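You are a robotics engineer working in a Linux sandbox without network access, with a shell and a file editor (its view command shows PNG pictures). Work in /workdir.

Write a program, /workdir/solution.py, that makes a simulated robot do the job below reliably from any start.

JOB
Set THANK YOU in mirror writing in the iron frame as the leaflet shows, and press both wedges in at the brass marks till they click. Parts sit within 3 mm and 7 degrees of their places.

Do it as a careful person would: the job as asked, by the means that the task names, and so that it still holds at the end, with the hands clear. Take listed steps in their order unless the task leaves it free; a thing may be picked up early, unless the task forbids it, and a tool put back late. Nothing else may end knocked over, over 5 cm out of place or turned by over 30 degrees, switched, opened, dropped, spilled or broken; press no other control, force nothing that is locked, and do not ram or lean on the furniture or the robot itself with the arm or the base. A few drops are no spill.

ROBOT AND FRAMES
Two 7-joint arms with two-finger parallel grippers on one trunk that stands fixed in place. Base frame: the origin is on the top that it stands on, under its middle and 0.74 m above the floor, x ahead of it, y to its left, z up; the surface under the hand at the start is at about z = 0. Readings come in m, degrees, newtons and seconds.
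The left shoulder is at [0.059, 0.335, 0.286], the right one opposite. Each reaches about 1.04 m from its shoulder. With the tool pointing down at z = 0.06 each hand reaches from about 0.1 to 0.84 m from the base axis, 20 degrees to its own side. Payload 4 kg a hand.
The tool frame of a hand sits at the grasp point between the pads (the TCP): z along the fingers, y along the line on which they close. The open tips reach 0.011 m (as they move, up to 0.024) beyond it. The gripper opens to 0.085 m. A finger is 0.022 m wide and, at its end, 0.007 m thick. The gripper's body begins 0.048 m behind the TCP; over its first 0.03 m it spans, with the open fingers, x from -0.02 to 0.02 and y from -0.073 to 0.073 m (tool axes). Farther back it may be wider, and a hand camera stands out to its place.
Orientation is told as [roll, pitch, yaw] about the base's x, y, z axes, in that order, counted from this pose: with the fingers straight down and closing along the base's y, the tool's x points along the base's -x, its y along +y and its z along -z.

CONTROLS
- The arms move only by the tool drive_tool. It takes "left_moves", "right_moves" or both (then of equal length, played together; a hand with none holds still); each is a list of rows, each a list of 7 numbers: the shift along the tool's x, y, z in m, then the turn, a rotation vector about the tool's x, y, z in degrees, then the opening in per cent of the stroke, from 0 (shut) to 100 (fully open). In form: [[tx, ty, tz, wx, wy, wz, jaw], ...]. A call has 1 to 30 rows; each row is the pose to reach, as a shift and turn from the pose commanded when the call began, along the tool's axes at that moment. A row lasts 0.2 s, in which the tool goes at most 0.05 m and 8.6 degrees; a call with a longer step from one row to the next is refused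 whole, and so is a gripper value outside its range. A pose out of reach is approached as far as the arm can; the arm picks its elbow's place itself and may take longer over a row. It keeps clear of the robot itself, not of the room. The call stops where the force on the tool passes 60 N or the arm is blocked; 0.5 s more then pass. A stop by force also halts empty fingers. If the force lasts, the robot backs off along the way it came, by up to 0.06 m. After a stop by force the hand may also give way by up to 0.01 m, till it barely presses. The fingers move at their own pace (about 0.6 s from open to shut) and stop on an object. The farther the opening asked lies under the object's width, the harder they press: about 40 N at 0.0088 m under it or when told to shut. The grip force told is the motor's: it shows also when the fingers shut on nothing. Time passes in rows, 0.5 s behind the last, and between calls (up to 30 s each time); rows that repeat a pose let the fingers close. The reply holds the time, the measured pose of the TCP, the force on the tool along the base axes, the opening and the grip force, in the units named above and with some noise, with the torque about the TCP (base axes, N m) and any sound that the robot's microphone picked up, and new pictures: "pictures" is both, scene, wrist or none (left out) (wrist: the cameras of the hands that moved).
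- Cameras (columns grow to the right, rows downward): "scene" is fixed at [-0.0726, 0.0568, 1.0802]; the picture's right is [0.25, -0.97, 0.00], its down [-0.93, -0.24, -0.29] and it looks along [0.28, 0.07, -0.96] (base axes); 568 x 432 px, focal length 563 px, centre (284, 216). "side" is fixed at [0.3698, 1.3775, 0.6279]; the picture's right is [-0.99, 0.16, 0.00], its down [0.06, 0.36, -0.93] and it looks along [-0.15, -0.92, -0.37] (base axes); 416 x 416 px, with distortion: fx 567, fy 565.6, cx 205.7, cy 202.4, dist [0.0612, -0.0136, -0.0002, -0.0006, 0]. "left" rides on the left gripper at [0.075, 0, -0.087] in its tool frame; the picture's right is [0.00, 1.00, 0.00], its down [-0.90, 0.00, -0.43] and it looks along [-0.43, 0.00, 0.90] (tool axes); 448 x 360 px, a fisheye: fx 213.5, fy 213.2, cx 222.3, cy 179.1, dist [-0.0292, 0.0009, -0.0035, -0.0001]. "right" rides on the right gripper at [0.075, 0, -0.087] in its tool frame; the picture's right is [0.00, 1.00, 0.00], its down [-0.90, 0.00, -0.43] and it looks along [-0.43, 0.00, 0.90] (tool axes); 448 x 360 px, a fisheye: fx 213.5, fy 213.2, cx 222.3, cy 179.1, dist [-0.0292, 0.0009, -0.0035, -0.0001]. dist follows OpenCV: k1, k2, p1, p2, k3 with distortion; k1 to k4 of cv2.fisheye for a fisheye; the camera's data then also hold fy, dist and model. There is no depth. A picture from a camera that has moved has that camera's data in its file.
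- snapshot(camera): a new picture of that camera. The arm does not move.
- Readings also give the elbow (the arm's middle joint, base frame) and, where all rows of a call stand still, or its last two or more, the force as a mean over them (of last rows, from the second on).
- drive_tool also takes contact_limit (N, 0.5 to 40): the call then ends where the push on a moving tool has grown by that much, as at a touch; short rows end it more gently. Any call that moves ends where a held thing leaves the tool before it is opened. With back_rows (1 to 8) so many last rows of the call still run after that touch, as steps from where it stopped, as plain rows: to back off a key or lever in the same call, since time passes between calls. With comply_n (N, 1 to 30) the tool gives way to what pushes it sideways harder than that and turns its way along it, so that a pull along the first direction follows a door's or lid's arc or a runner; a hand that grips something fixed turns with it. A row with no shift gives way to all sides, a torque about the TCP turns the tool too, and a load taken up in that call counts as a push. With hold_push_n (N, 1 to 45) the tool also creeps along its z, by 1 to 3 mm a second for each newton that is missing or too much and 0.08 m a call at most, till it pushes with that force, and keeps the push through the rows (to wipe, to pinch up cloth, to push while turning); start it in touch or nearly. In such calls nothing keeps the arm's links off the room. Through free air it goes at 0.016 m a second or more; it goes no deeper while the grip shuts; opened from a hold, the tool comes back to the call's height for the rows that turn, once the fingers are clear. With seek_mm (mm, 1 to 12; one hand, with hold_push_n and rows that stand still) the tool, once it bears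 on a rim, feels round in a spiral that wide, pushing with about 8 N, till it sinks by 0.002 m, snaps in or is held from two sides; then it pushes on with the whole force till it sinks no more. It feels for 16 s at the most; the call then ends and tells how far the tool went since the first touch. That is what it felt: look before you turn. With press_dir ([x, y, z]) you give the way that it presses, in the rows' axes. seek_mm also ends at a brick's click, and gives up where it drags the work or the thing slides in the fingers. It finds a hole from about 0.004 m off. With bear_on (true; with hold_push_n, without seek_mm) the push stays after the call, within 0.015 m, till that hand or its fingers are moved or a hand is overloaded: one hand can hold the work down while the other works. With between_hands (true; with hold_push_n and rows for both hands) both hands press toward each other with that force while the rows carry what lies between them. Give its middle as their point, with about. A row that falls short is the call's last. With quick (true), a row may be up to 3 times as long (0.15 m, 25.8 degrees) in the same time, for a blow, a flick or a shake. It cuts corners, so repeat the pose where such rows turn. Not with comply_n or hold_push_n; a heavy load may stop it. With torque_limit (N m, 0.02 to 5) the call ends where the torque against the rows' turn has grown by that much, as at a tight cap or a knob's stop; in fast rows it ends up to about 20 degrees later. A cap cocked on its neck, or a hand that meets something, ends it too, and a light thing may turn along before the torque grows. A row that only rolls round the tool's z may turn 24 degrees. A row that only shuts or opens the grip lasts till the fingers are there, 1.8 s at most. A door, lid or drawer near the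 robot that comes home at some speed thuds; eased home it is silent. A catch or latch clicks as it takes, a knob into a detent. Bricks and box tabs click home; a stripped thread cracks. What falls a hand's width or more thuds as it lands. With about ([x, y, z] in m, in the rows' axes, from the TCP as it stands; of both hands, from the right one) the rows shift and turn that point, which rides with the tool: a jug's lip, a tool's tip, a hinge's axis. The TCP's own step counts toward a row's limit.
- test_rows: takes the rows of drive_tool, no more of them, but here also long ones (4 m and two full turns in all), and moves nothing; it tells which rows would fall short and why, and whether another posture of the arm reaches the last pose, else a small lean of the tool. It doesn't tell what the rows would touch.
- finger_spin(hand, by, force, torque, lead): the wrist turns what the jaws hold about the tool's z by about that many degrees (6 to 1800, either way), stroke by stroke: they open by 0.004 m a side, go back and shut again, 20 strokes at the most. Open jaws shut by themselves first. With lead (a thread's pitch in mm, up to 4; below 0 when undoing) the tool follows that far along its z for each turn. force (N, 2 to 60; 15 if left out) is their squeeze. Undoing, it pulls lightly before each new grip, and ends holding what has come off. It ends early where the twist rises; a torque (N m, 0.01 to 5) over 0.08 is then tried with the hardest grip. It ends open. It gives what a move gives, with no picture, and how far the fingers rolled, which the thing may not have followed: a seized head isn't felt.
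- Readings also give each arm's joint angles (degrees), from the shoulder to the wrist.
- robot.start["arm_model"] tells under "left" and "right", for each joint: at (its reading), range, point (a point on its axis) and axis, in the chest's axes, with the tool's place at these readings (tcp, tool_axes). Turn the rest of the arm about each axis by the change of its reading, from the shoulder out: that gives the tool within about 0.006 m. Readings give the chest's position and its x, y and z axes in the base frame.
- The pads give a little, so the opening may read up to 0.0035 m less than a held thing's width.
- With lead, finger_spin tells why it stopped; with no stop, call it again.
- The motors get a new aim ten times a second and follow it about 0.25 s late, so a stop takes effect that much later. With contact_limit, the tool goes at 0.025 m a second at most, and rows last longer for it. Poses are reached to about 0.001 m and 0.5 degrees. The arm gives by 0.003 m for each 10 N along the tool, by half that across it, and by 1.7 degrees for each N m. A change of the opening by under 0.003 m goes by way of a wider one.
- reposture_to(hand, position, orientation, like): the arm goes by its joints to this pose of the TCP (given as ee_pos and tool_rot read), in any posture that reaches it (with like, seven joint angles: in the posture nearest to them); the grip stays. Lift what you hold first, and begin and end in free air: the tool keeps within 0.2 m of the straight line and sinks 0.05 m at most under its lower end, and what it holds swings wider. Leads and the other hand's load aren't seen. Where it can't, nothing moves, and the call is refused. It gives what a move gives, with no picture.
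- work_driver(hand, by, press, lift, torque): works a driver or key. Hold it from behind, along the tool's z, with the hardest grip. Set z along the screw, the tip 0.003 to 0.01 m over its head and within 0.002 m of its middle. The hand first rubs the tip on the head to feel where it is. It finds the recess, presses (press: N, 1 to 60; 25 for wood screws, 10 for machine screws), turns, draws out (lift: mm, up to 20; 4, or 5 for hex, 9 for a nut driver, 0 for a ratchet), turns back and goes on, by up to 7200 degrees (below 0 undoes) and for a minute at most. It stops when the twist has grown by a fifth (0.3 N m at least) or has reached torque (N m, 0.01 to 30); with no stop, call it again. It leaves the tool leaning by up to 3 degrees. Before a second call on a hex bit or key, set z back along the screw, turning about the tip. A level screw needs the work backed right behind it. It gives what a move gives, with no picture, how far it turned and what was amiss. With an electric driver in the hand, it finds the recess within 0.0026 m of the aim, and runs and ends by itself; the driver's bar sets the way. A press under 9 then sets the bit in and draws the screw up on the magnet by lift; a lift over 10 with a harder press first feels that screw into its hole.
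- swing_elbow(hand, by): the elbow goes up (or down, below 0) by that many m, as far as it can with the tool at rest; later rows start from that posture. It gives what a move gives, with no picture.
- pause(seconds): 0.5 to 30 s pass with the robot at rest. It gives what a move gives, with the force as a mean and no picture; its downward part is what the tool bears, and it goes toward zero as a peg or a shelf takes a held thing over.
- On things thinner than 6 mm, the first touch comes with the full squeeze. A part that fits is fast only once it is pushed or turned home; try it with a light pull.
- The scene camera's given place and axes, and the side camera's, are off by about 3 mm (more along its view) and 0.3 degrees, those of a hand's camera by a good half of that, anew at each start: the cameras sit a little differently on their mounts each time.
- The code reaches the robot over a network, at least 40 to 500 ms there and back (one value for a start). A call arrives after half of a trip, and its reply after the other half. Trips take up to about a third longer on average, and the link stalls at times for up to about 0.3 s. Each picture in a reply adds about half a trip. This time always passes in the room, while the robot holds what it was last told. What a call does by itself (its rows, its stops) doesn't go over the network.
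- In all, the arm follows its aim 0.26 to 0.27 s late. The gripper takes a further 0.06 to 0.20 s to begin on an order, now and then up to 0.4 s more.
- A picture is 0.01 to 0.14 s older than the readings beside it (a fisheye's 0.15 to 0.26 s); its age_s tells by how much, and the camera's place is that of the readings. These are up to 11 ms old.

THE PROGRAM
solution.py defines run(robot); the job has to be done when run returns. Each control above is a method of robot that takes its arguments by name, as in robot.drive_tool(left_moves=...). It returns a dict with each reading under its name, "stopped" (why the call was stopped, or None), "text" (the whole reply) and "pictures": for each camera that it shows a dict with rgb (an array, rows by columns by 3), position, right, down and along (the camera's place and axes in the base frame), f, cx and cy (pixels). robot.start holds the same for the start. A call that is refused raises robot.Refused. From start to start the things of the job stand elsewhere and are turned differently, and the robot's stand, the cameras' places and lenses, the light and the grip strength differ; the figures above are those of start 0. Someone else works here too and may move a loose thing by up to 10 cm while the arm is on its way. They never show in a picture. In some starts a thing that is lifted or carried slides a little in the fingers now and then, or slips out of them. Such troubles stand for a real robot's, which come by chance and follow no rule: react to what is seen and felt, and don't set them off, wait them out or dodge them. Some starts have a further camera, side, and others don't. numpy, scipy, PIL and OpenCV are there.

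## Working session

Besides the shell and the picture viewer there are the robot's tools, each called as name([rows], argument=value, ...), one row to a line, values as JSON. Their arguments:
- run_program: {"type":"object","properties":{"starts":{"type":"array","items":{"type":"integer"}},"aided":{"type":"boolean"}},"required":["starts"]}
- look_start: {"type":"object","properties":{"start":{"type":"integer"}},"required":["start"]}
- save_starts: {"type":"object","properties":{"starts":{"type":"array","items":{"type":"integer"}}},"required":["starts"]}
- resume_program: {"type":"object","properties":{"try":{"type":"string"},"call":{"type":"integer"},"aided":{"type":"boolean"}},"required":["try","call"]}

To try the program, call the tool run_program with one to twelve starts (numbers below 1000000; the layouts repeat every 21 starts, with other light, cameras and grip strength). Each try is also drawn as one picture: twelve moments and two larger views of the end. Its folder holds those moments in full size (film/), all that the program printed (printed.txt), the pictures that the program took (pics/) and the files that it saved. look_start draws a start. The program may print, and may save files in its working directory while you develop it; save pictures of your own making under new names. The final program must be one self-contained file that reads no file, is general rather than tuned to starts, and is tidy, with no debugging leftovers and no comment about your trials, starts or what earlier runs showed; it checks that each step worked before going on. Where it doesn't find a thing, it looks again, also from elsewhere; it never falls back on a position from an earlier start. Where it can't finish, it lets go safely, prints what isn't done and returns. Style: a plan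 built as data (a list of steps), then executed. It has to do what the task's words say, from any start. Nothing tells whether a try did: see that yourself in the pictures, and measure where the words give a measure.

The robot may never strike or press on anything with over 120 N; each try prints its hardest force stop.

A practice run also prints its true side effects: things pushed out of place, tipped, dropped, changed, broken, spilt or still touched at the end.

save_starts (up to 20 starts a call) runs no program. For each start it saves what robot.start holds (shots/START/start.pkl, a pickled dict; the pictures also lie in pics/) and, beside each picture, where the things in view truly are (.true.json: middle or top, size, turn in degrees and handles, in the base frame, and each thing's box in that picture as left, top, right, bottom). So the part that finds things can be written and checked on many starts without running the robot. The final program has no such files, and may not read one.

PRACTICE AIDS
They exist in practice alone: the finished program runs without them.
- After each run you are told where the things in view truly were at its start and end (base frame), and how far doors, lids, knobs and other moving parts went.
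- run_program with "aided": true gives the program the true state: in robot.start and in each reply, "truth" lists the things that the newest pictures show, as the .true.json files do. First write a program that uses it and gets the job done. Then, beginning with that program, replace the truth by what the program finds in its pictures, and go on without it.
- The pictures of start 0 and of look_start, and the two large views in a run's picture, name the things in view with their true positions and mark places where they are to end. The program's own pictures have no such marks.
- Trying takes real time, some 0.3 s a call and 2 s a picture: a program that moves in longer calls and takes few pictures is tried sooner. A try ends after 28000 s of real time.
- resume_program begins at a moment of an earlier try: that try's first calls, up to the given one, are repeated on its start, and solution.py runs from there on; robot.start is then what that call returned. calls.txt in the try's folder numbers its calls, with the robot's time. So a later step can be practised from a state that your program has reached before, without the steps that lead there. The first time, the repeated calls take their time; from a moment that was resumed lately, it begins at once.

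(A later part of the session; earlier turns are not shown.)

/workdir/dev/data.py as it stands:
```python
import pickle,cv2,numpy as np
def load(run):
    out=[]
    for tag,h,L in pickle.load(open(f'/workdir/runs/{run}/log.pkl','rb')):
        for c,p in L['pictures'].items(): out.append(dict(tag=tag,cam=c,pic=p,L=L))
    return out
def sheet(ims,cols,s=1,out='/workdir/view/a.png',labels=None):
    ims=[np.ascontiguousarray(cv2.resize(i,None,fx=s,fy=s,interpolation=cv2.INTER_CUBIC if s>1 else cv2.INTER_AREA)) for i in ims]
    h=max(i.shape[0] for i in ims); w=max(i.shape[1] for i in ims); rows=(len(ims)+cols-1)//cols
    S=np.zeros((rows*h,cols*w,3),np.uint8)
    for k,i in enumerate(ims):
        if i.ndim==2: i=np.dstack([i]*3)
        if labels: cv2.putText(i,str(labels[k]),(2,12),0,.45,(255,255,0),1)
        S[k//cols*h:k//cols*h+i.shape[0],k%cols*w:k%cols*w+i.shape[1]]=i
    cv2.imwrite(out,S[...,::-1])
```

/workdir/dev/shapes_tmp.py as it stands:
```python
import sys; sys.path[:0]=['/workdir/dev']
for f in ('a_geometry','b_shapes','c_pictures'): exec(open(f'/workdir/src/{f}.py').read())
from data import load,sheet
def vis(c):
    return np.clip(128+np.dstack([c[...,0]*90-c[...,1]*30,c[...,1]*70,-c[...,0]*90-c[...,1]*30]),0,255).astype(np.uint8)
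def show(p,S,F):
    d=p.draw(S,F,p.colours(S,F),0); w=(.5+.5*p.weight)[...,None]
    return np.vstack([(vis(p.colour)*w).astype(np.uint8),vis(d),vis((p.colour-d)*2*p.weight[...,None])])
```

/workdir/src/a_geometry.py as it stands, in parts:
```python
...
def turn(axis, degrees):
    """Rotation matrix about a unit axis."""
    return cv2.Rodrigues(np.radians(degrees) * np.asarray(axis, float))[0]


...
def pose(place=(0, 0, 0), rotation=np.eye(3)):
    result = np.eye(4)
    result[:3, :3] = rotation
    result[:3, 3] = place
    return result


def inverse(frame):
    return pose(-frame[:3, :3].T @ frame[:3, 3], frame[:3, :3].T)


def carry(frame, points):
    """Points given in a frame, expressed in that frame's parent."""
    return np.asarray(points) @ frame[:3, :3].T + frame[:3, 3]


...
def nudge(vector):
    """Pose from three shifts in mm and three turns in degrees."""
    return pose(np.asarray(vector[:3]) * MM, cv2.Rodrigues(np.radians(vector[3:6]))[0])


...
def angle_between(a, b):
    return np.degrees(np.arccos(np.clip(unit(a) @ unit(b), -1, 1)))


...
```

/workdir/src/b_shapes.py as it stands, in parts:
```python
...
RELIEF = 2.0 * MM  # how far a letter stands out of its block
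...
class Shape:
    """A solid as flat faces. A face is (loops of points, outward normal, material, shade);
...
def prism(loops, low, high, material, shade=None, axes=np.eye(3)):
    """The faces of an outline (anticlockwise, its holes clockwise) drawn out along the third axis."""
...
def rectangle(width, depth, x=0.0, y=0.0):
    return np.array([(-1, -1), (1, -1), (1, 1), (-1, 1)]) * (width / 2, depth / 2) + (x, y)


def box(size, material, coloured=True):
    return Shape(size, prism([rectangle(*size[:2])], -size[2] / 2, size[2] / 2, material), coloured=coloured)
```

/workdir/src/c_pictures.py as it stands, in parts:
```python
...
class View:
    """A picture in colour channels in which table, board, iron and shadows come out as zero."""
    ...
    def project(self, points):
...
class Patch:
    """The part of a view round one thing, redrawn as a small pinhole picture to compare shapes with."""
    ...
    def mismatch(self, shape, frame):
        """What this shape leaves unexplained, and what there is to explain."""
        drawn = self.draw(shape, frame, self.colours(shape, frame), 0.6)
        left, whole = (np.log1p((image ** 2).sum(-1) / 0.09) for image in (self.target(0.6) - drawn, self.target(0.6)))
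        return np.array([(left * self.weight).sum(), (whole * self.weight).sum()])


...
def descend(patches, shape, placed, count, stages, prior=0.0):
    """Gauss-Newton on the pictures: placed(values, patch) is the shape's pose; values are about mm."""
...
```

View /workdir/start0/pics/000_scene.png

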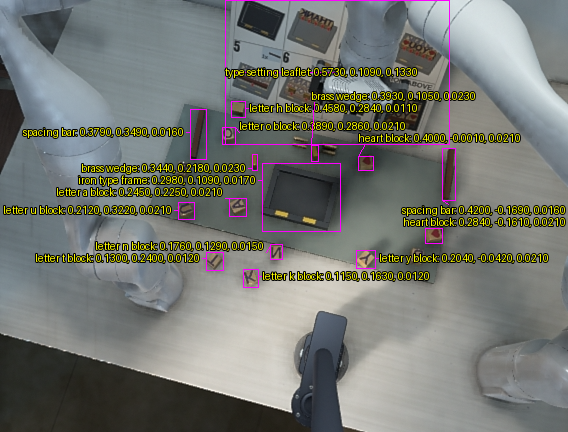

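```bash
cd /workdir && ls runs/003_start0 runs/003_start0/pics runs/005_start0 | head -60; python -c "
import sys; sys.path.insert(0,'dev')
from data import *
for r in ('005_start0','005_start13','004_start7'):
    D=load(r); print(r,len(D),[(i,d['tag'],d['cam'][0]) for i,d in enumerate(D)])
D=load('005_start0')
print(D[20]['L']['truth'])
"
```

```text
runs/003_start0:
calls.txt
film
film.png
log.pkl
pics
printed.txt
solution.py

runs/003_start0/pics:
000_left.json
000_left.png
000_right.json
000_right.png
000_scene.json
000_scene.png
000_side.json
000_side.png
002_right.json
002_right.png
003_right.json
003_right.png
004_right.json
004_right.png
006_right.json
006_right.png
007_right.json
007_right.png
008_right.json
008_right.png
009_right.json
009_right.png
011_right.json
011_right.png
012_right.json
012_right.png
013_right.json
013_right.png
014_right.json
014_right.png
016_right.json
016_right.png
017_right.json
017_right.png
018_right.json
018_right.png
018_scene.json
018_scene.png
019_right.json
019_right.png
019_scene.json
019_scene.png
020_side.json
020_side.png

runs/005_start0:
calls.txt
film
film.png
log.pkl
005_start0 65 [(0, 'scene', 's'), (1, 'frame1', 'l'), (2, 'frame2', 'l'), (3, 'frame3', 'l'), (4, 'frame6', 'l'), (5, 'frame7', 'l'), (6, 'survey', 'l'), (7, 'survey', 'l'), (8, 'survey', 'l'), (9, 'letter h block', 'l'), (10, 'letter h block', 'l'), (11, 'letter h block', 'l'), (12, 'spacing bar', 'l'), (13, 'spacing bar', 'l'), (14, 'spacing bar', 'l'), (15, 'letter y block', 'l'), (16, 'letter y block', 'l'), (17, 'letter y block', 'l'), (18, 'letter o block', 'l'), (19, 'letter o block', 'l'), (20, 'letter o block', 'l'), (21, 'heart block', 'l'), (22, 'heart block', 'l'), (23, 'heart block', 'l'), (24, 'brass wedge', 'l'), (25, 'brass wedge', 'l'),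 (26, 'brass wedge', 'l'), (27, 'brass wedge', 'l'), (28, 'brass wedge', 'l'), (29, 'brass wedge', 'l'), (30, 'letter e block', 'l'), (31, 'letter e block', 'l'), (32, 'letter r block', 'l'), (33, 'letter r block', 'l'), (34, 'letter r block', 'l'), (35, 'frame0', 'r'), (36, 'frame1', 'r'), (37, 'frame2', 'r'), (38, 'frame3', 'r'), (39, 'frame4', 'r'), (40, 'frame6', 'r'), (41, 'frame7', 'r'), (42, 'survey', 'r'), (43, 'survey', 'r'), (44, 'survey', 'r'), (45, 'letter t block', 'r'), (46, 'letter t block', 'r'), (47, 'letter t block', 'r'), (48, 'letter a block', 'r'), (49, 'letter a block', 'r'), (50, 'letter a block', 'r'), (51, 'letter n block', 'r'), (52, 'letter n block', 'r'), (53, 'letter n block', 'r'), (54, 'letter k block', 'r'), (55, 'letter k block', 'r'), (56, 'letter k block', 'r'), (57, 'heart block', 'r'), (58, 'heart block', 'r'), (59, 'heart block', 'r'), (60, 'letter u block', 'r'), (61, 'letter u block', 'r'), (62, 'spacing bar', 'r'), (63, 'spacing bar', 'r'), (64, 'spacing bar', 'r')]
005_start13 65 [(0, 'scene', 's'), (1, 'frame0', 'l'), (2, 'frame1', 'l'), (3, 'frame2', 'l'), (4, 'frame3', 'l'), (5, 'frame4', 'l'), (6, 'frame6', 'l'), (7, 'frame7', 'l'), (8, 'survey', 'l'), (9, 'letter t block', 'l'), (10, 'letter t block', 'l'), (11, 'letter t block', 'l'), (12, 'spacing bar', 'l'), (13, 'spacing bar', 'l'), (14, 'spacing bar', 'l'), (15, 'letter o block', 'l'), (16, 'letter o block', 'l'), (17, 'letter o block', 'l'), (18, 'letter u block', 'l'), (19, 'heart block', 'l'), (20, 'heart block', 'l'), (21, 'heart block', 'l'), (22, 'brass wedge', 'l'), (23, 'brass wedge', 'l'), (24, 'brass wedge', 'l'), (25, 'frame1', 'r'), (26, 'frame2', 'r'), (27, 'frame3', 'r'), (28, 'frame4', 'r'), (29, 'frame6', 'r'), (30, 'frame7', 'r'), (31, 'survey', 'r'), (32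, 'survey', 'r'), (33, 'survey', 'r'), (34, 'survey', 'r'), (35, 'letter h block', 'r'), (36, 'letter h block', 'r'), (37, 'letter h block', 'r'), (38, 'letter a block', 'r'), (39, 'letter a block', 'r'), (40, 'letter a block', 'r'), (41, 'letter n block', 'r'), (42, 'letter n block', 'r'), (43, 'letter n block', 'r'), (44, 'letter k block', 'r'), (45, 'letter k block', 'r'), (46, 'letter k block', 'r'), (47, 'heart block', 'r'), (48, 'heart block', 'r'), (49, 'heart block', 'r'), (50, 'letter y block', 'r'), (51, 'letter y block', 'r'), (52, 'letter y block', 'r'), (53, 'spacing bar', 'r'), (54, 'spacing bar', 'r'), (55, 'spacing bar', 'r'), (56, 'brass wedge', 'r'), (57, 'brass wedge', 'r'), (58, 'brass wedge', 'r'), (59, 'letter e block', 'r'), (60, 'letter e block', 'r'), (61, 'letter e block', 'r'), (62, 'letter r block', 'r'), (63, 'letter r block', 'r'), (64, 'letter r block', 'r')]
004_start7 53 [(0, 'scene', 's'), (1, 'frame0', 'l'), (2, 'frame1', 'l'), (3, 'frame2', 'l'), (4, 'frame3', 'l'), (5, 'frame4', 'l'), (6, 'frame5', 'l'), (7, 'frame6', 'l'), (8, 'frame7', 'l'), (9, 'survey', 'l'), (10, 'survey', 'l'), (11, 'survey', 'l'), (12, 'letter n block', 'l'), (13, 'letter n block', 'l'), (14, 'letter k block', 'l'), (15, 'letter k block', 'l'), (16, 'heart block', 'l'), (17, 'heart block', 'l'), (18, 'letter o block', 'l'), (19, 'letter o block', 'l'), (20, 'letter u block', 'l'), (21, 'letter u block', 'l'), (22, 'heart block', 'l'), (23, 'heart block', 'l'), (24, 'frame0', 'r'), (25, 'frame1', 'r'), (26, 'frame2', 'r'), (27, 'frame3', 'r'), (28, 'frame4', 'r'), (29, 'frame5', 'r'), (30, 'frame6', 'r'), (31, 'frame7', 'r'), (32, 'survey', 'r'), (33, 'survey', 'r'), (34, 'survey', 'r'), (35, 'survey', 'r'), (36, 'survey', 'r'), (37, 'letter t block', 'r'), (38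, 'letter t block', 'r'), (39, 'letter h block', 'r'), (40, 'letter h block', 'r'), (41, 'letter a block', 'r'), (42, 'letter a block', 'r'), (43, 'spacing bar', 'r'), (44, 'spacing bar', 'r'), (45, 'letter y block', 'r'), (46, 'letter y block', 'r'), (47, 'spacing bar', 'r'), (48, 'spacing bar', 'r'), (49, 'brass wedge', 'r'), (50, 'brass wedge', 'r'), (51, 'brass wedge', 'r'), (52, 'brass wedge', 'r')]
[{'name': 'letter t block', 'centre': [0.13, 0.24, 0.012], 'size': [0.02, 0.025, 0.023], 'yaw': 66.0, 'tilt': 0, 'foot_top_z': [0.0, 0.023]}, {'name': 'letter h block', 'centre': [0.458, 0.284, 0.011], 'size': [0.022, 0.025, 0.023], 'yaw': -152.0, 'tilt': 90, 'foot_top_z': [0.0, 0.022]}, {'name': 'letter a block', 'centre': [0.245, 0.225, 0.021], 'size': [0.023, 0.025, 0.023], 'yaw': 42.0, 'tilt': 0, 'foot_top_z': [0.009, 0.032]}, {'name': 'letter n block', 'centre': [0.176, 0.129, 0.015], 'size': [0.021, 0.025, 0.023], 'yaw': -77.0, 'tilt': 23, 'foot_top_z': [0.0, 0.031]}, {'name': 'letter k block', 'centre': [0.115, 0.163, 0.012], 'size': [0.023, 0.025, 0.023], 'yaw': 122.0, 'tilt': 0, 'foot_top_z': [0.0, 0.023]}, {'name': 'spacing bar', 'centre': [0.379, 0.349, 0.016], 'size': [0.109, 0.012, 0.014], 'yaw': 7.0, 'tilt': 0, 'foot_top_z': [0.009, 0.023]}, {'name': 'heart block', 'centre': [0.4, -0.001, 0.021], 'size': [0.022, 0.025, 0.023], 'yaw': -159.0, 'tilt': 0, 'foot_top_z': [0.009, 0.032]}, {'name': 'letter y block', 'centre': [0.204, -0.042, 0.021], 'size': [0.023, 0.025, 0.023], 'yaw': 61.0, 'tilt': 0, 'foot_top_z': [0.009, 0.032]}, {'name': 'letter o block', 'centre': [0.389, 0.286, 0.021], 'size': [0.022, 0.025, 0.023], 'yaw': 115.0, 'tilt': 0, 'foot_top_z': [0.009, 0.032]}, {'name': 'letter u block', 'centre': [0.212, 0.322, 0.021], 'size': [0.021, 0.025, 0.023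], 'yaw': -143.0, 'tilt': 0, 'foot_top_z': [0.009, 0.032]}, {'name': 'heart block', 'centre': [0.284, -0.161, 0.021], 'size': [0.022, 0.025, 0.023], 'yaw': -156.0, 'tilt': 0, 'foot_top_z': [0.009, 0.032]}, {'name': 'spacing bar', 'centre': [0.42, -0.169, 0.016], 'size': [0.109, 0.012, 0.014], 'yaw': 3.0, 'tilt': 0, 'foot_top_z': [0.009, 0.023]}, {'name': 'brass wedge', 'centre': [0.344, 0.218, 0.023], 'size': [0.024, 0.009, 0.028], 'yaw': -162.0, 'tilt': 0, 'foot_top_z': [0.009, 0.037]}, {'name': 'brass wedge', 'centre': [0.393, 0.105, 0.023], 'size': [0.024, 0.009, 0.028], 'yaw': -155.0, 'tilt': 0, 'foot_top_z': [0.009, 0.037]}, {'name': 'type board', 'centre': [0.318, 0.109, 0.009], 'size': [0.58, 0.25, 0.018], 'yaw': -90.0, 'tilt': 0, 'foot_top_z': [0.0, 0.018]}, {'name': 'iron type frame', 'centre': [0.298, 0.109, 0.017], 'size': [0.135, 0.108, 0.016], 'yaw': -90.0, 'tilt': 0, 'foot_top_z': [0.009, 0.025]}]
```

```bash
cd /workdir && python -c "
import sys; sys.path.insert(0,'dev')
from data import *
D=load('003_start0')
print([(i,d['tag'],d['cam']) for i,d in enumerate(D)])
sheet([d['pic']['rgb'] for d in D if d['cam']=='right'][:12],4,1)
"
```

```text
Traceback (most recent call last):
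  File "<string>", line 4, in <module>
    D=load('003_start0')
  File "/workdir/dev/data.py", line 4, in load
    for tag,h,L in pickle.load(open(f'/workdir/runs/{run}/log.pkl','rb')):
        ^^^^^^^
ValueError: too many values to unpack (expected 3)
```

View /workdir/view/a.png

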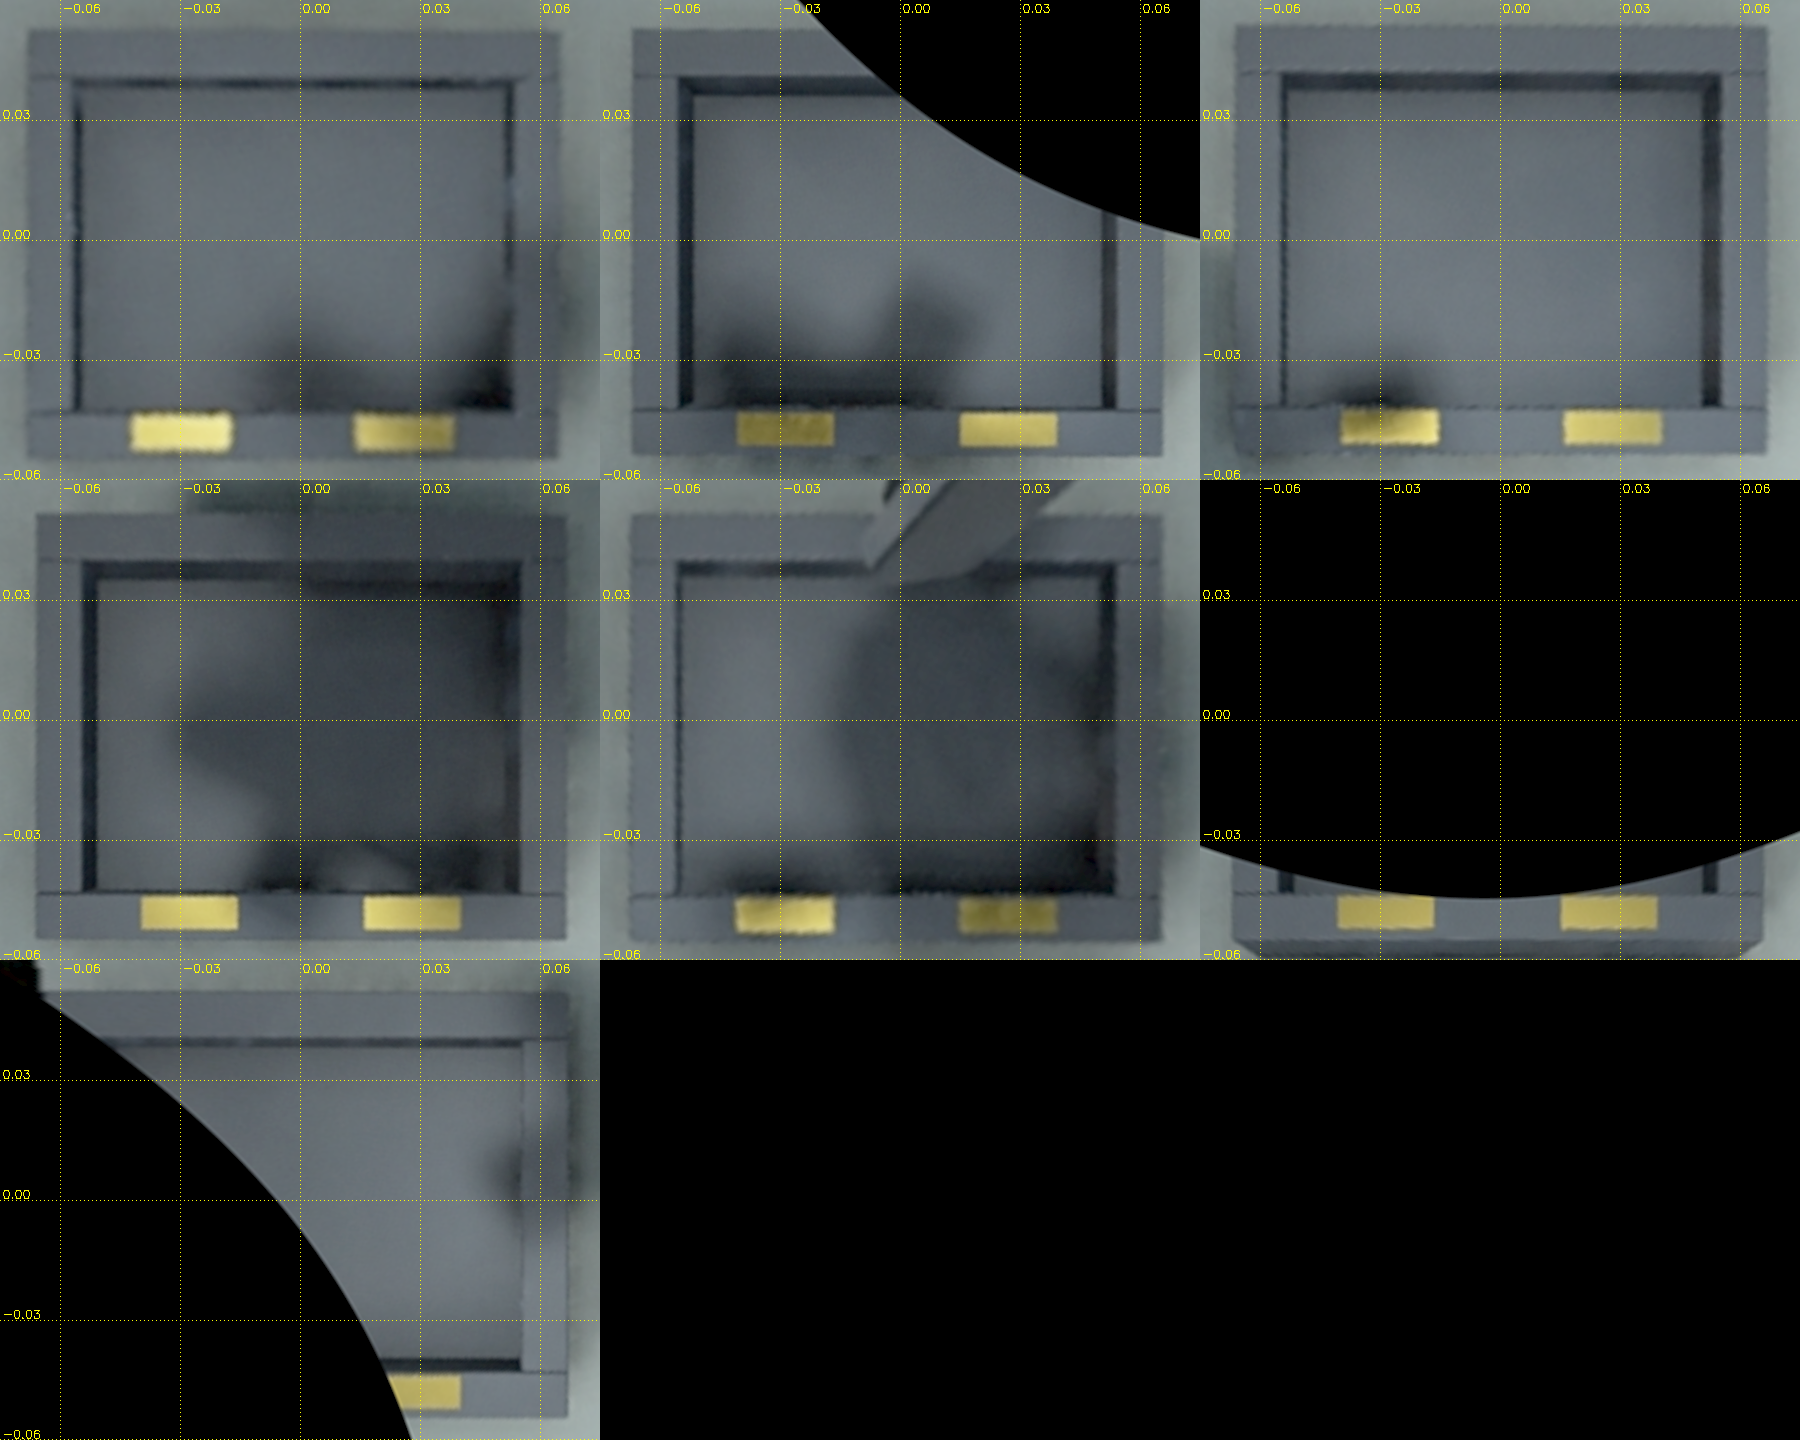

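```bash
cd /workdir && python -c "
import sys,glob; sys.path.insert(0,'dev')
from data import *
f=sorted(glob.glob('runs/003_start0/pics/*_right.png'))
print(f)
sheet([cv2.imread(x)[...,::-1] for x in f[1:7]],3,1.3,labels=f[1:7])
"
```

```text
['runs/003_start0/pics/000_right.png', 'runs/003_start0/pics/002_right.png', 'runs/003_start0/pics/003_right.png', 'runs/003_start0/pics/004_right.png', 'runs/003_start0/pics/006_right.png', 'runs/003_start0/pics/007_right.png', 'runs/003_start0/pics/008_right.png', 'runs/003_start0/pics/009_right.png', 'runs/003_start0/pics/011_right.png', 'runs/003_start0/pics/012_right.png', 'runs/003_start0/pics/013_right.png', 'runs/003_start0/pics/014_right.png', 'runs/003_start0/pics/016_right.png', 'runs/003_start0/pics/017_right.png', 'runs/003_start0/pics/018_right.png', 'runs/003_start0/pics/019_right.png']
```

View /workdir/view/a.png

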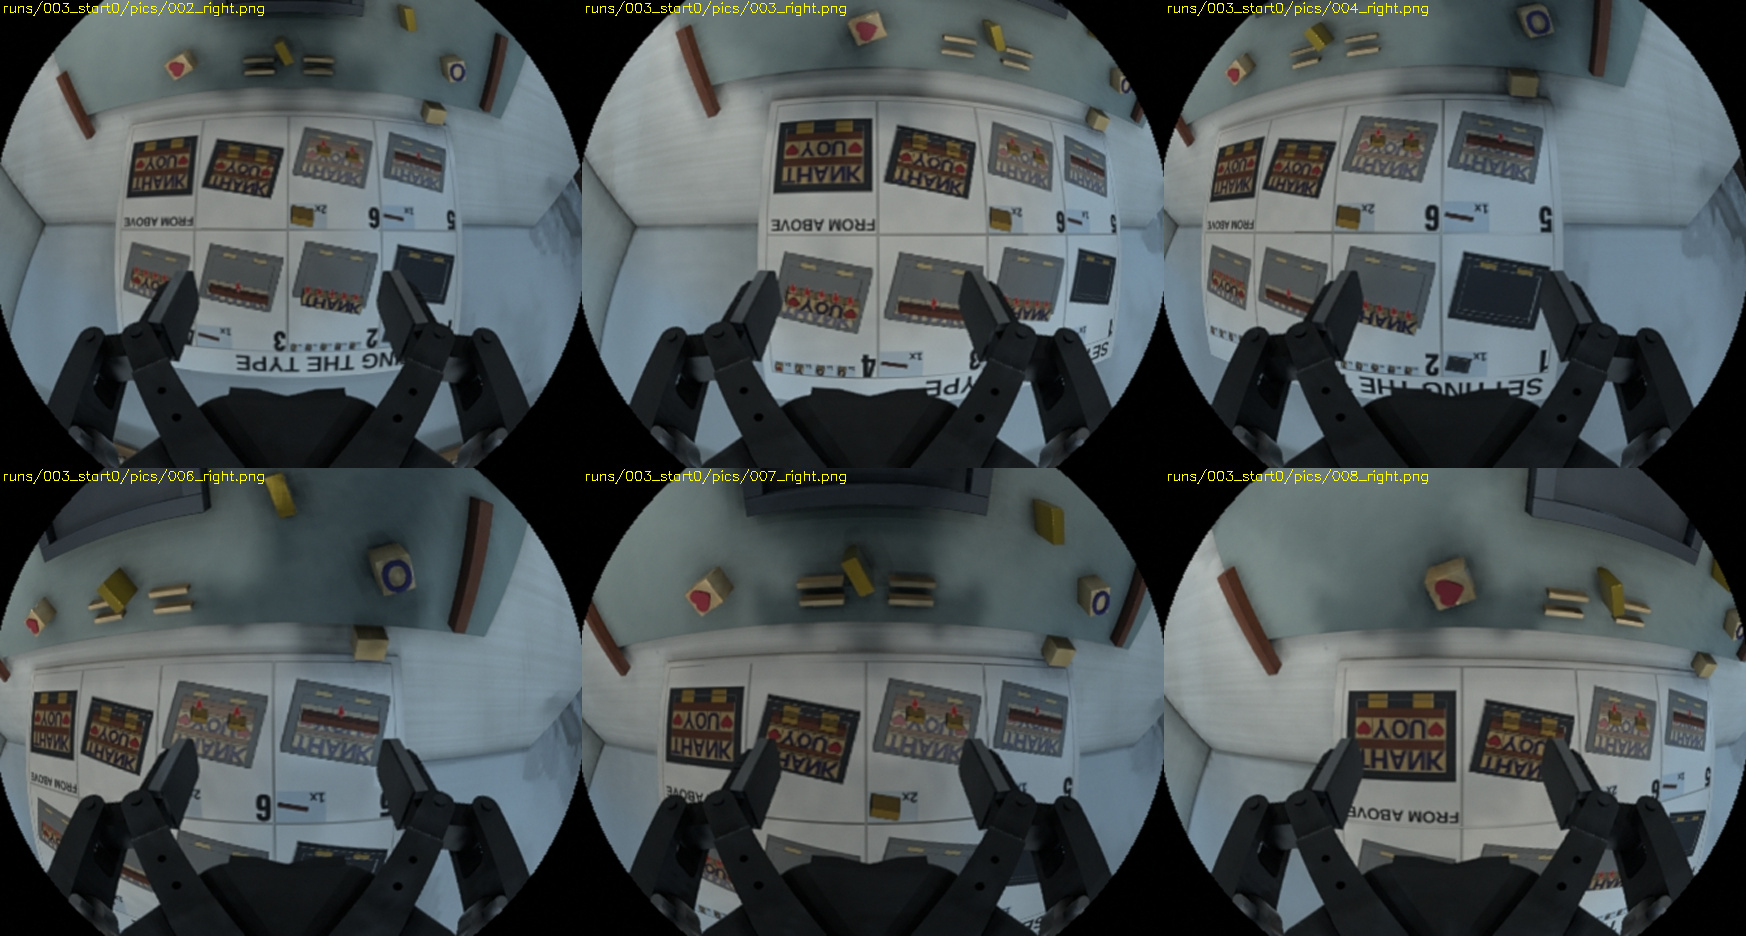

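```bash
cd /workdir && cat > dev/glyph1.py <<'EOF'
exec(open('/workdir/dev/shapes_tmp.py').read())
import pickle
M=pickle.load(open('/workdir/dev/mounts.pkl','rb'))
ims=[];lab=[]
for run in ('005_start0','005_start13'):
    for d in load(run):
        if 'block' not in d['tag']: continue
        v=View(d['pic'],M[run,d['cam']])
        ts=[t for t in d['L']['truth'] if t['name']==d['tag']]
        if not ts: continue
        t=min(ts,key=lambda t:np.linalg.norm(np.array(t['centre'])-v.eye))
        if t['tilt']: continue
        F=pose(t['centre'],turn(Z,t['yaw']))
        g=np.zeros((180,180,3)); g[...,0]=(np.arange(180)-90)[None]*.0002; g[...,1]=-(np.arange(180)-90)[:,None]*.0002; g[...,2]=.0115
        px=v.project(carry(F,g)).astype(np.float32)
        ims.append(cv2.remap(np.clip(d['pic']['rgb']*1.5,0,255).astype(np.uint8),px,None,cv2.INTER_CUBIC)); lab.append(d['tag'][:8]+run[-2:]+d['cam'][0])
print(len(ims))
sheet(ims,10,1,labels=lab)
EOF
python dev/glyph1.py
```

```text
56
```

View /workdir/view/a.png

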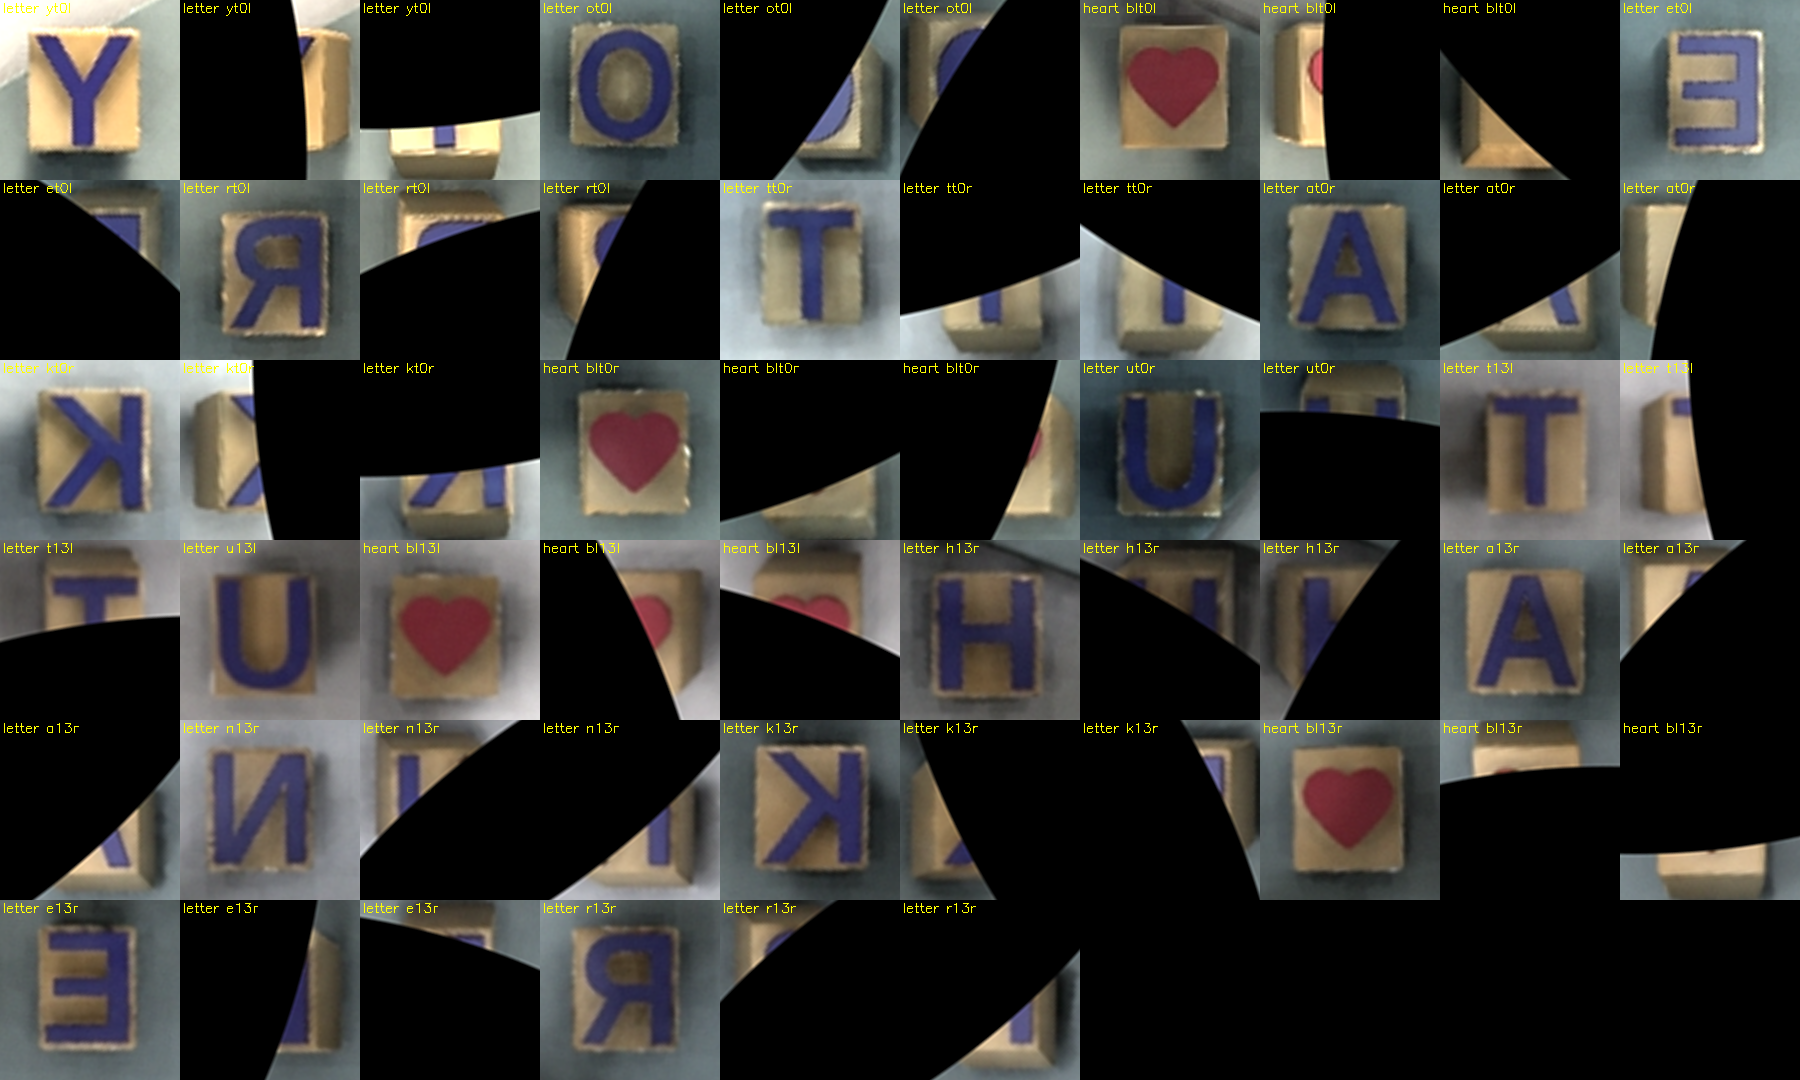

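```bash
cd /workdir && cat >> src/b_shapes.py <<'EOF'


def arc(x, y, width, height, start, end, count):
    angles = np.radians(np.linspace(start, end, count))
    return list(zip(x + width * np.cos(angles), y + height * np.sin(angles)))


# Width of each block in mm and the outline of its sign as it prints, in hundredths of the sign's size.
SIGNS = {
    "T": (20, [[(38, 0), (62, 0), (62, 84), (100, 84), (100, 100), (0, 100), (0, 84), (38, 84)]]),
    "H": (22, [[(0, 0), (25, 0), (25, 42), (75, 42), (75, 0), (100, 0), (100, 100), (75, 100), (75, 59),
                (25, 59), (25, 100), (0, 100)]]),
    "A": (23, [[(0, 0), (21, 0), (31, 26), (69, 26), (79, 0), (100, 0), (63, 100), (37, 100)],
               [(35, 41), (50, 84), (65, 41)]]),
    "N": (21, [[(0, 0), (22, 0), (22, 76), (72, 0), (100, 0), (100, 100), (78, 100), (78, 24), (28, 100), (0, 100)]]),
    "K": (23, [[(0, 0), (22, 0), (22, 36), (35, 46), (74, 0), (100, 0), (51, 58), (96, 100), (70, 100), (22, 55),
                (22, 100), (0, 100)]]),
    "Y": (23, [[(39, 0), (61, 0), (61, 41), (100, 100), (76, 100), (50, 58), (24, 100), (0, 100), (39, 41)]]),
    "O": (22, [arc(50, 50, 51, 51, 0, 337.5, 16), arc(50, 50, 29, 35, 360, 30, 12)]),
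    "U": (21, [[*arc(50, 36, 50, 37, 180, 360, 7), (100, 100), (76, 100), *arc(50, 36, 26, 21, 360, 180, 5),
                (24, 100), (0, 100)]]),
    "E": (20, [[(0, 0), (100, 0), (100, 16), (26, 16), (26, 43), (91, 43), (91, 59), (26, 59), (26, 84), (96, 84),
                (96, 100), (0, 100)]]),
    "R": (21, [[(0, 0), (23, 0), (23, 38), (49, 38), (74, 0), (100, 0), (71, 42), *arc(60, 71, 34, 29, -50, 90, 5),
                (0, 100)], [(23, 54), (23, 84), *arc(56, 69, 15, 15, 90, -90, 4)]]),
    "heart": (22, [[(50, 11), *arc(73, 68, 27, 19, -35, 140, 6), (50, 78), *arc(27, 68, 27, 19, 40, 215, 6)]]),
}


def block(name):
    """A type block: x across the sign, y up the sign, which stands mirrored on top."""
    width, outline = SIGNS[name]
    size = np.array([width, 25, 23]) * MM
    shoulder = size[2] / 2 - RELIEF
    loops = [(np.array(loop[::-1]) / 100 - 0.5) * (3.6 - width, 21.6) * MM for loop in outline]
    paint = "red" if name == "heart" else "ink"
    return Shape(size, prism([rectangle(*size[:2])], -size[2] / 2, shoulder, "wood"),
                 prism(loops, shoulder, size[2] / 2, paint, shade="flank"))


def wedge():
    """A brass wedge: x along it, its thin foot down."""
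    profile = np.array([(-2.2, -14), (2.2, -14), (4.5, -6), (4.5, 14), (-4.5, 14), (-4.5, -6)]) * MM
    return Shape(np.array([24, 9, 28]) * MM, prism([profile], -12 * MM, 12 * MM, "brass", axes=np.array([Y, Z, X])))


SHAPES = {**{name: block(name) for name in SIGNS}, "bar": box(np.array([109, 12, 14]) * MM, "bar"), "wedge": wedge()}
EOF
cat > dev/glyph2.py <<'EOF'
exec(open('/workdir/dev/shapes_tmp.py').read())
import pickle,time
M=pickle.load(open('/workdir/dev/mounts.pkl','rb'))
ims=[];lab=[]
def nm(t):
    n=t['name']; return n[7].upper() if n.startswith('letter') else 'heart' if 'heart' in n else 'bar' if 'bar' in n else 'wedge' if 'wedge' in n else None
for run in ('005_start0','005_start13'):
    for d in load(run):
        if 'block' not in d['tag']: continue
        v=View(d['pic'],M[run,d['cam']])
        ts=[t for t in d['L']['truth'] if t['name']==d['tag']]
        if not ts: continue
        t=min(ts,key=lambda t:np.linalg.norm(np.array(t['centre'])-v.eye))
        if t['tilt']: continue
        F=pose(t['centre'],turn(Z,t['yaw'])); S=SHAPES[nm(t)]
        p=Patch(v,S,F)
        if p.share<.95: continue
        t0=time.time()
        x=descend([p],S,lambda x,p:F@nudge([x[0],x[1],0,0,0,x[2]*4]),3,[(1.5,3),(0,5)])
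        F=F@nudge([x[0],x[1],0,0,0,x[2]*4]); m=p.mismatch(S,F)
        print(nm(t),np.round(x,2),np.round(m[0]/m[1],3),round(time.time()-t0,2),t['size'])
        n=300;r=.0001
        g=np.zeros((n,n,3)); g[...,0]=(np.arange(n)-n/2)[None]*r; g[...,1]=-(np.arange(n)-n/2)[:,None]*r; g[...,2]=.0115
        px=v.project(carry(F,g)).astype(np.float32)
        im=cv2.remap(np.clip(d['pic']['rgb']*1.5,0,255).astype(np.uint8),px,None,cv2.INTER_CUBIC)
        eye=carry(inverse(F),v.eye)
        for f in (S.body_faces-1,-1):
            for l in S.loops[f]:
                P=S.points[l]; P=eye+(P-eye)*((.0115-eye[2])/(P[:,2:]-eye[2]))
                cv2.polylines(im,[np.round(np.c_[P[:,0]/r+n/2,-P[:,1]/r+n/2]).astype(np.int32)],True,(0,255,0))
        ims.append(im); lab.append(d['tag'][:8]+run[-2:]+d['cam'][0])
sheet(ims,6,1,labels=lab)
EOF
python dev/glyph2.py
```

```text
Y [-1.35 -0.03 -0.01] 0.099 0.03 [0.023, 0.025, 0.023]
O [-1.05  1.09 -0.23] 0.108 0.04 [0.022, 0.025, 0.023]
heart [0.66 0.43 0.02] 0.06 0.02 [0.022, 0.025, 0.023]
E [ 1.18 -0.09 -0.04] 0.095 0.03 [0.02, 0.025, 0.023]
R [ 0.9  -0.44  0.22] 0.129 0.02 [0.021, 0.025, 0.023]
T [0.24 1.24 0.03] 0.06 0.02 [0.02, 0.025, 0.023]
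A [-0.59  0.82 -0.02] 0.092 0.02 [0.023, 0.025, 0.023]
K [ 0.65 -0.23  0.08] 0.091 0.02 [0.023, 0.025, 0.023]
heart [ 0.84 -0.44  0.15] 0.072 0.02 [0.022, 0.025, 0.023]
U [-0.07 -0.84 -0.08] 0.193 0.02 [0.021, 0.025, 0.023]
T [ 1. -0.  0.] 0.059 0.02 [0.02, 0.025, 0.023]
U [-1.16 -1.14  0.14] 0.165 0.02 [0.021, 0.025, 0.023]
heart [-1.03 -1.27 -0.01] 0.053 0.02 [0.022, 0.025, 0.023]
H [-0.78 -0.85  0.02] 0.144 0.02 [0.022, 0.025, 0.023]
A [-1.07 -0.09  0.01] 0.063 0.03 [0.023, 0.025, 0.023]
N [-2.13  0.24  0.15] 0.131 0.02 [0.021, 0.025, 0.023]
K [ 0.35  0.49 -0.01] 0.079 0.01 [0.023, 0.025, 0.023]
heart [-0.47  0.28  0.12] 0.054 0.01 [0.022, 0.025, 0.023]
E [-0.52  0.58  0.02] 0.105 0.03 [0.02, 0.025, 0.023]
R [-0.98  0.4   0.25] 0.129 0.02 [0.021, 0.025, 0.023]
```

View /workdir/view/a.png

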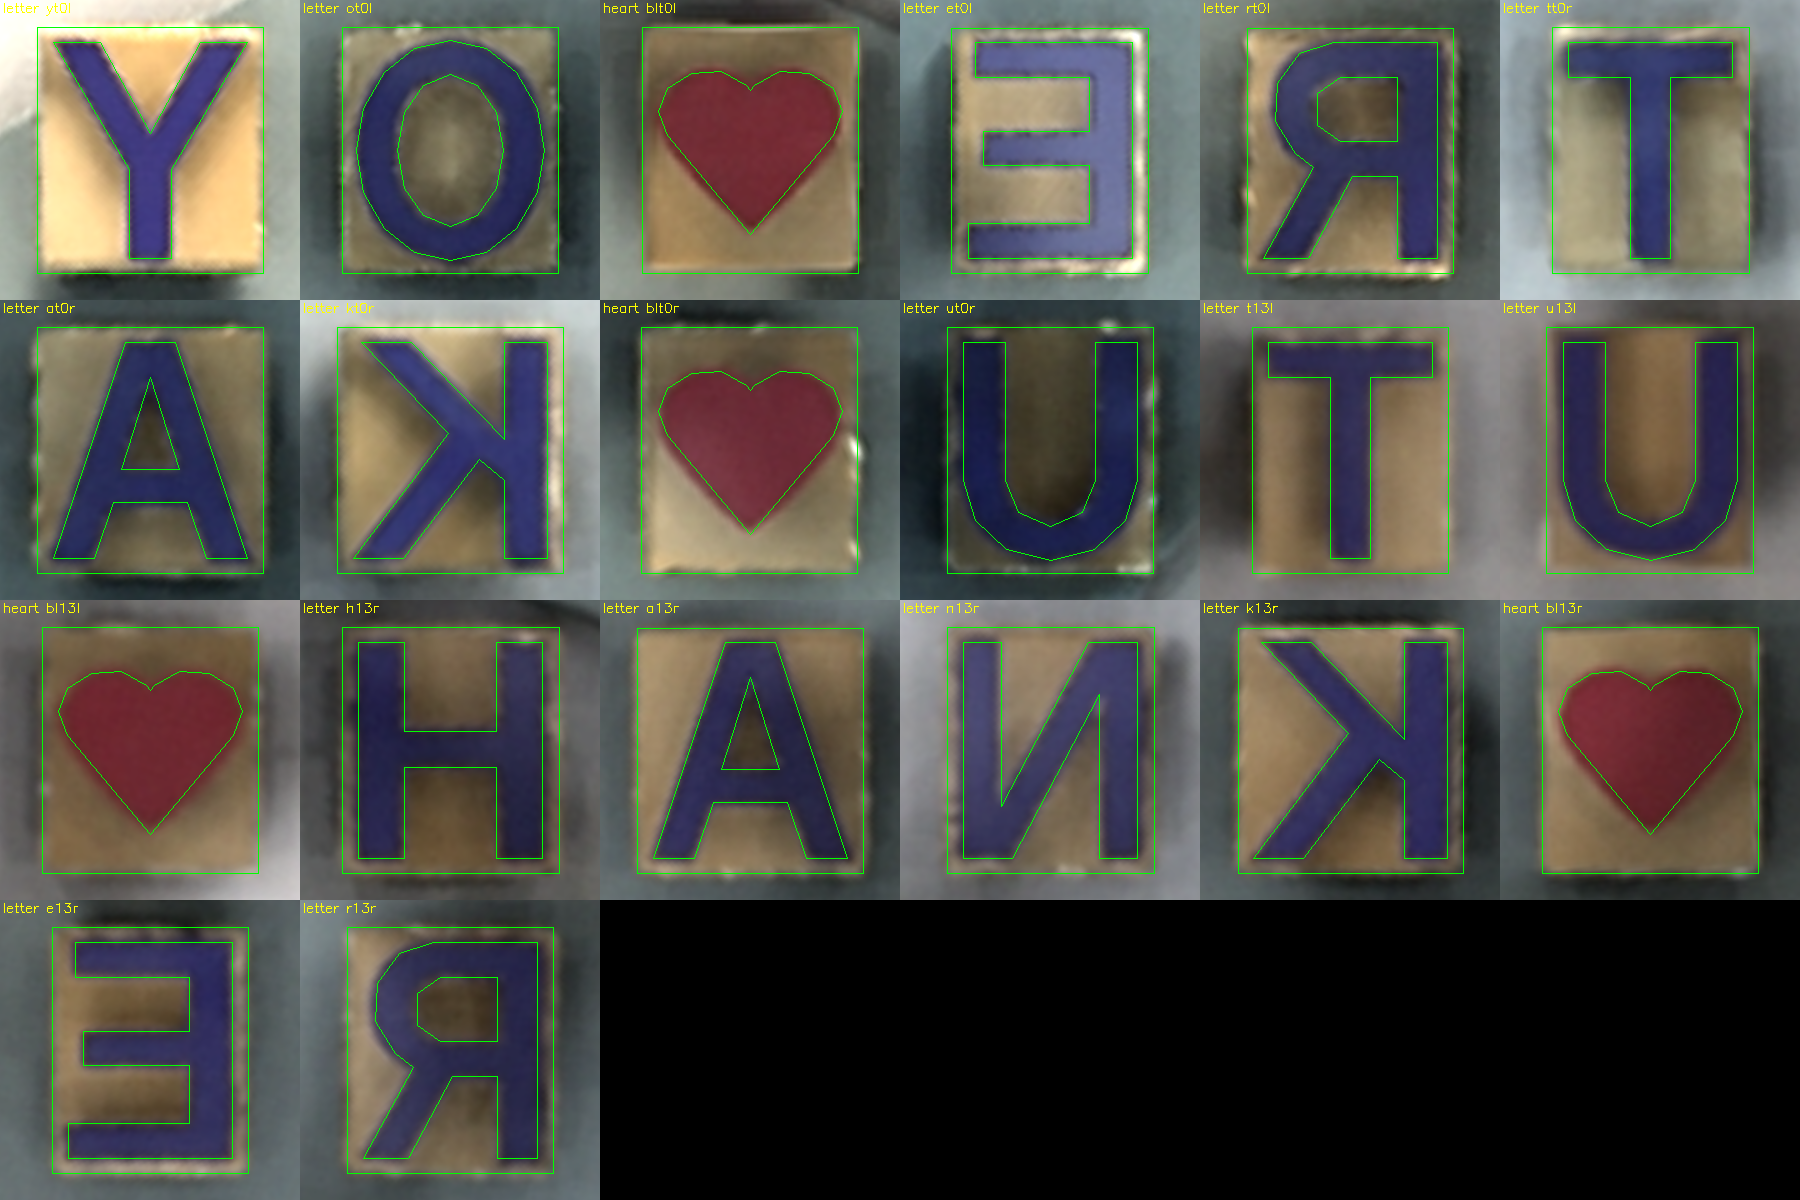

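```bash
cd /workdir && cat > dev/glyph3.py <<'EOF'
exec(open('/workdir/dev/shapes_tmp.py').read())
import pickle,time
M=pickle.load(open('/workdir/dev/mounts.pkl','rb'))
ims=[];lab=[]
for run in ('005_start0','005_start13','004_start7','004_start10','004_start0'):
    for d in load(run):
        if d['cam']=='scene' or d['tag'].startswith(('frame','survey')): continue
        v=View(d['pic'],M[run,d['cam']])
        for t in d['L']['truth']:
            if not('wedge' in t['name'] or ('block' in t['name'] and t['tilt'])): continue
            c=np.array(t['centre']); dist=np.linalg.norm(c-v.eye)
            if dist>.15: continue
            p=Patch(v,SHAPES['H'],pose(c))
            if p.share<.9: continue
            n=200; g=np.dstack([*np.meshgrid((np.arange(n)-n/2)*.00022,(np.arange(n)-n/2)*.00022),np.full((n,n),dist)])
            px=v.project(carry(p.camera,g)).astype(np.float32)
            ims.append(cv2.remap(np.clip(d['pic']['rgb']*1.5,0,255).astype(np.uint8),px,None,cv2.INTER_CUBIC)); lab.append(f"{t['name'][6:9]} {t['tilt']} {run[2]}{run[-2:]} {angle_between(v.eye-c,Z):.0f}")
print(len(ims))
sheet(ims[:54],9,1,labels=lab)
EOF
python dev/glyph3.py
```

```text
59
```

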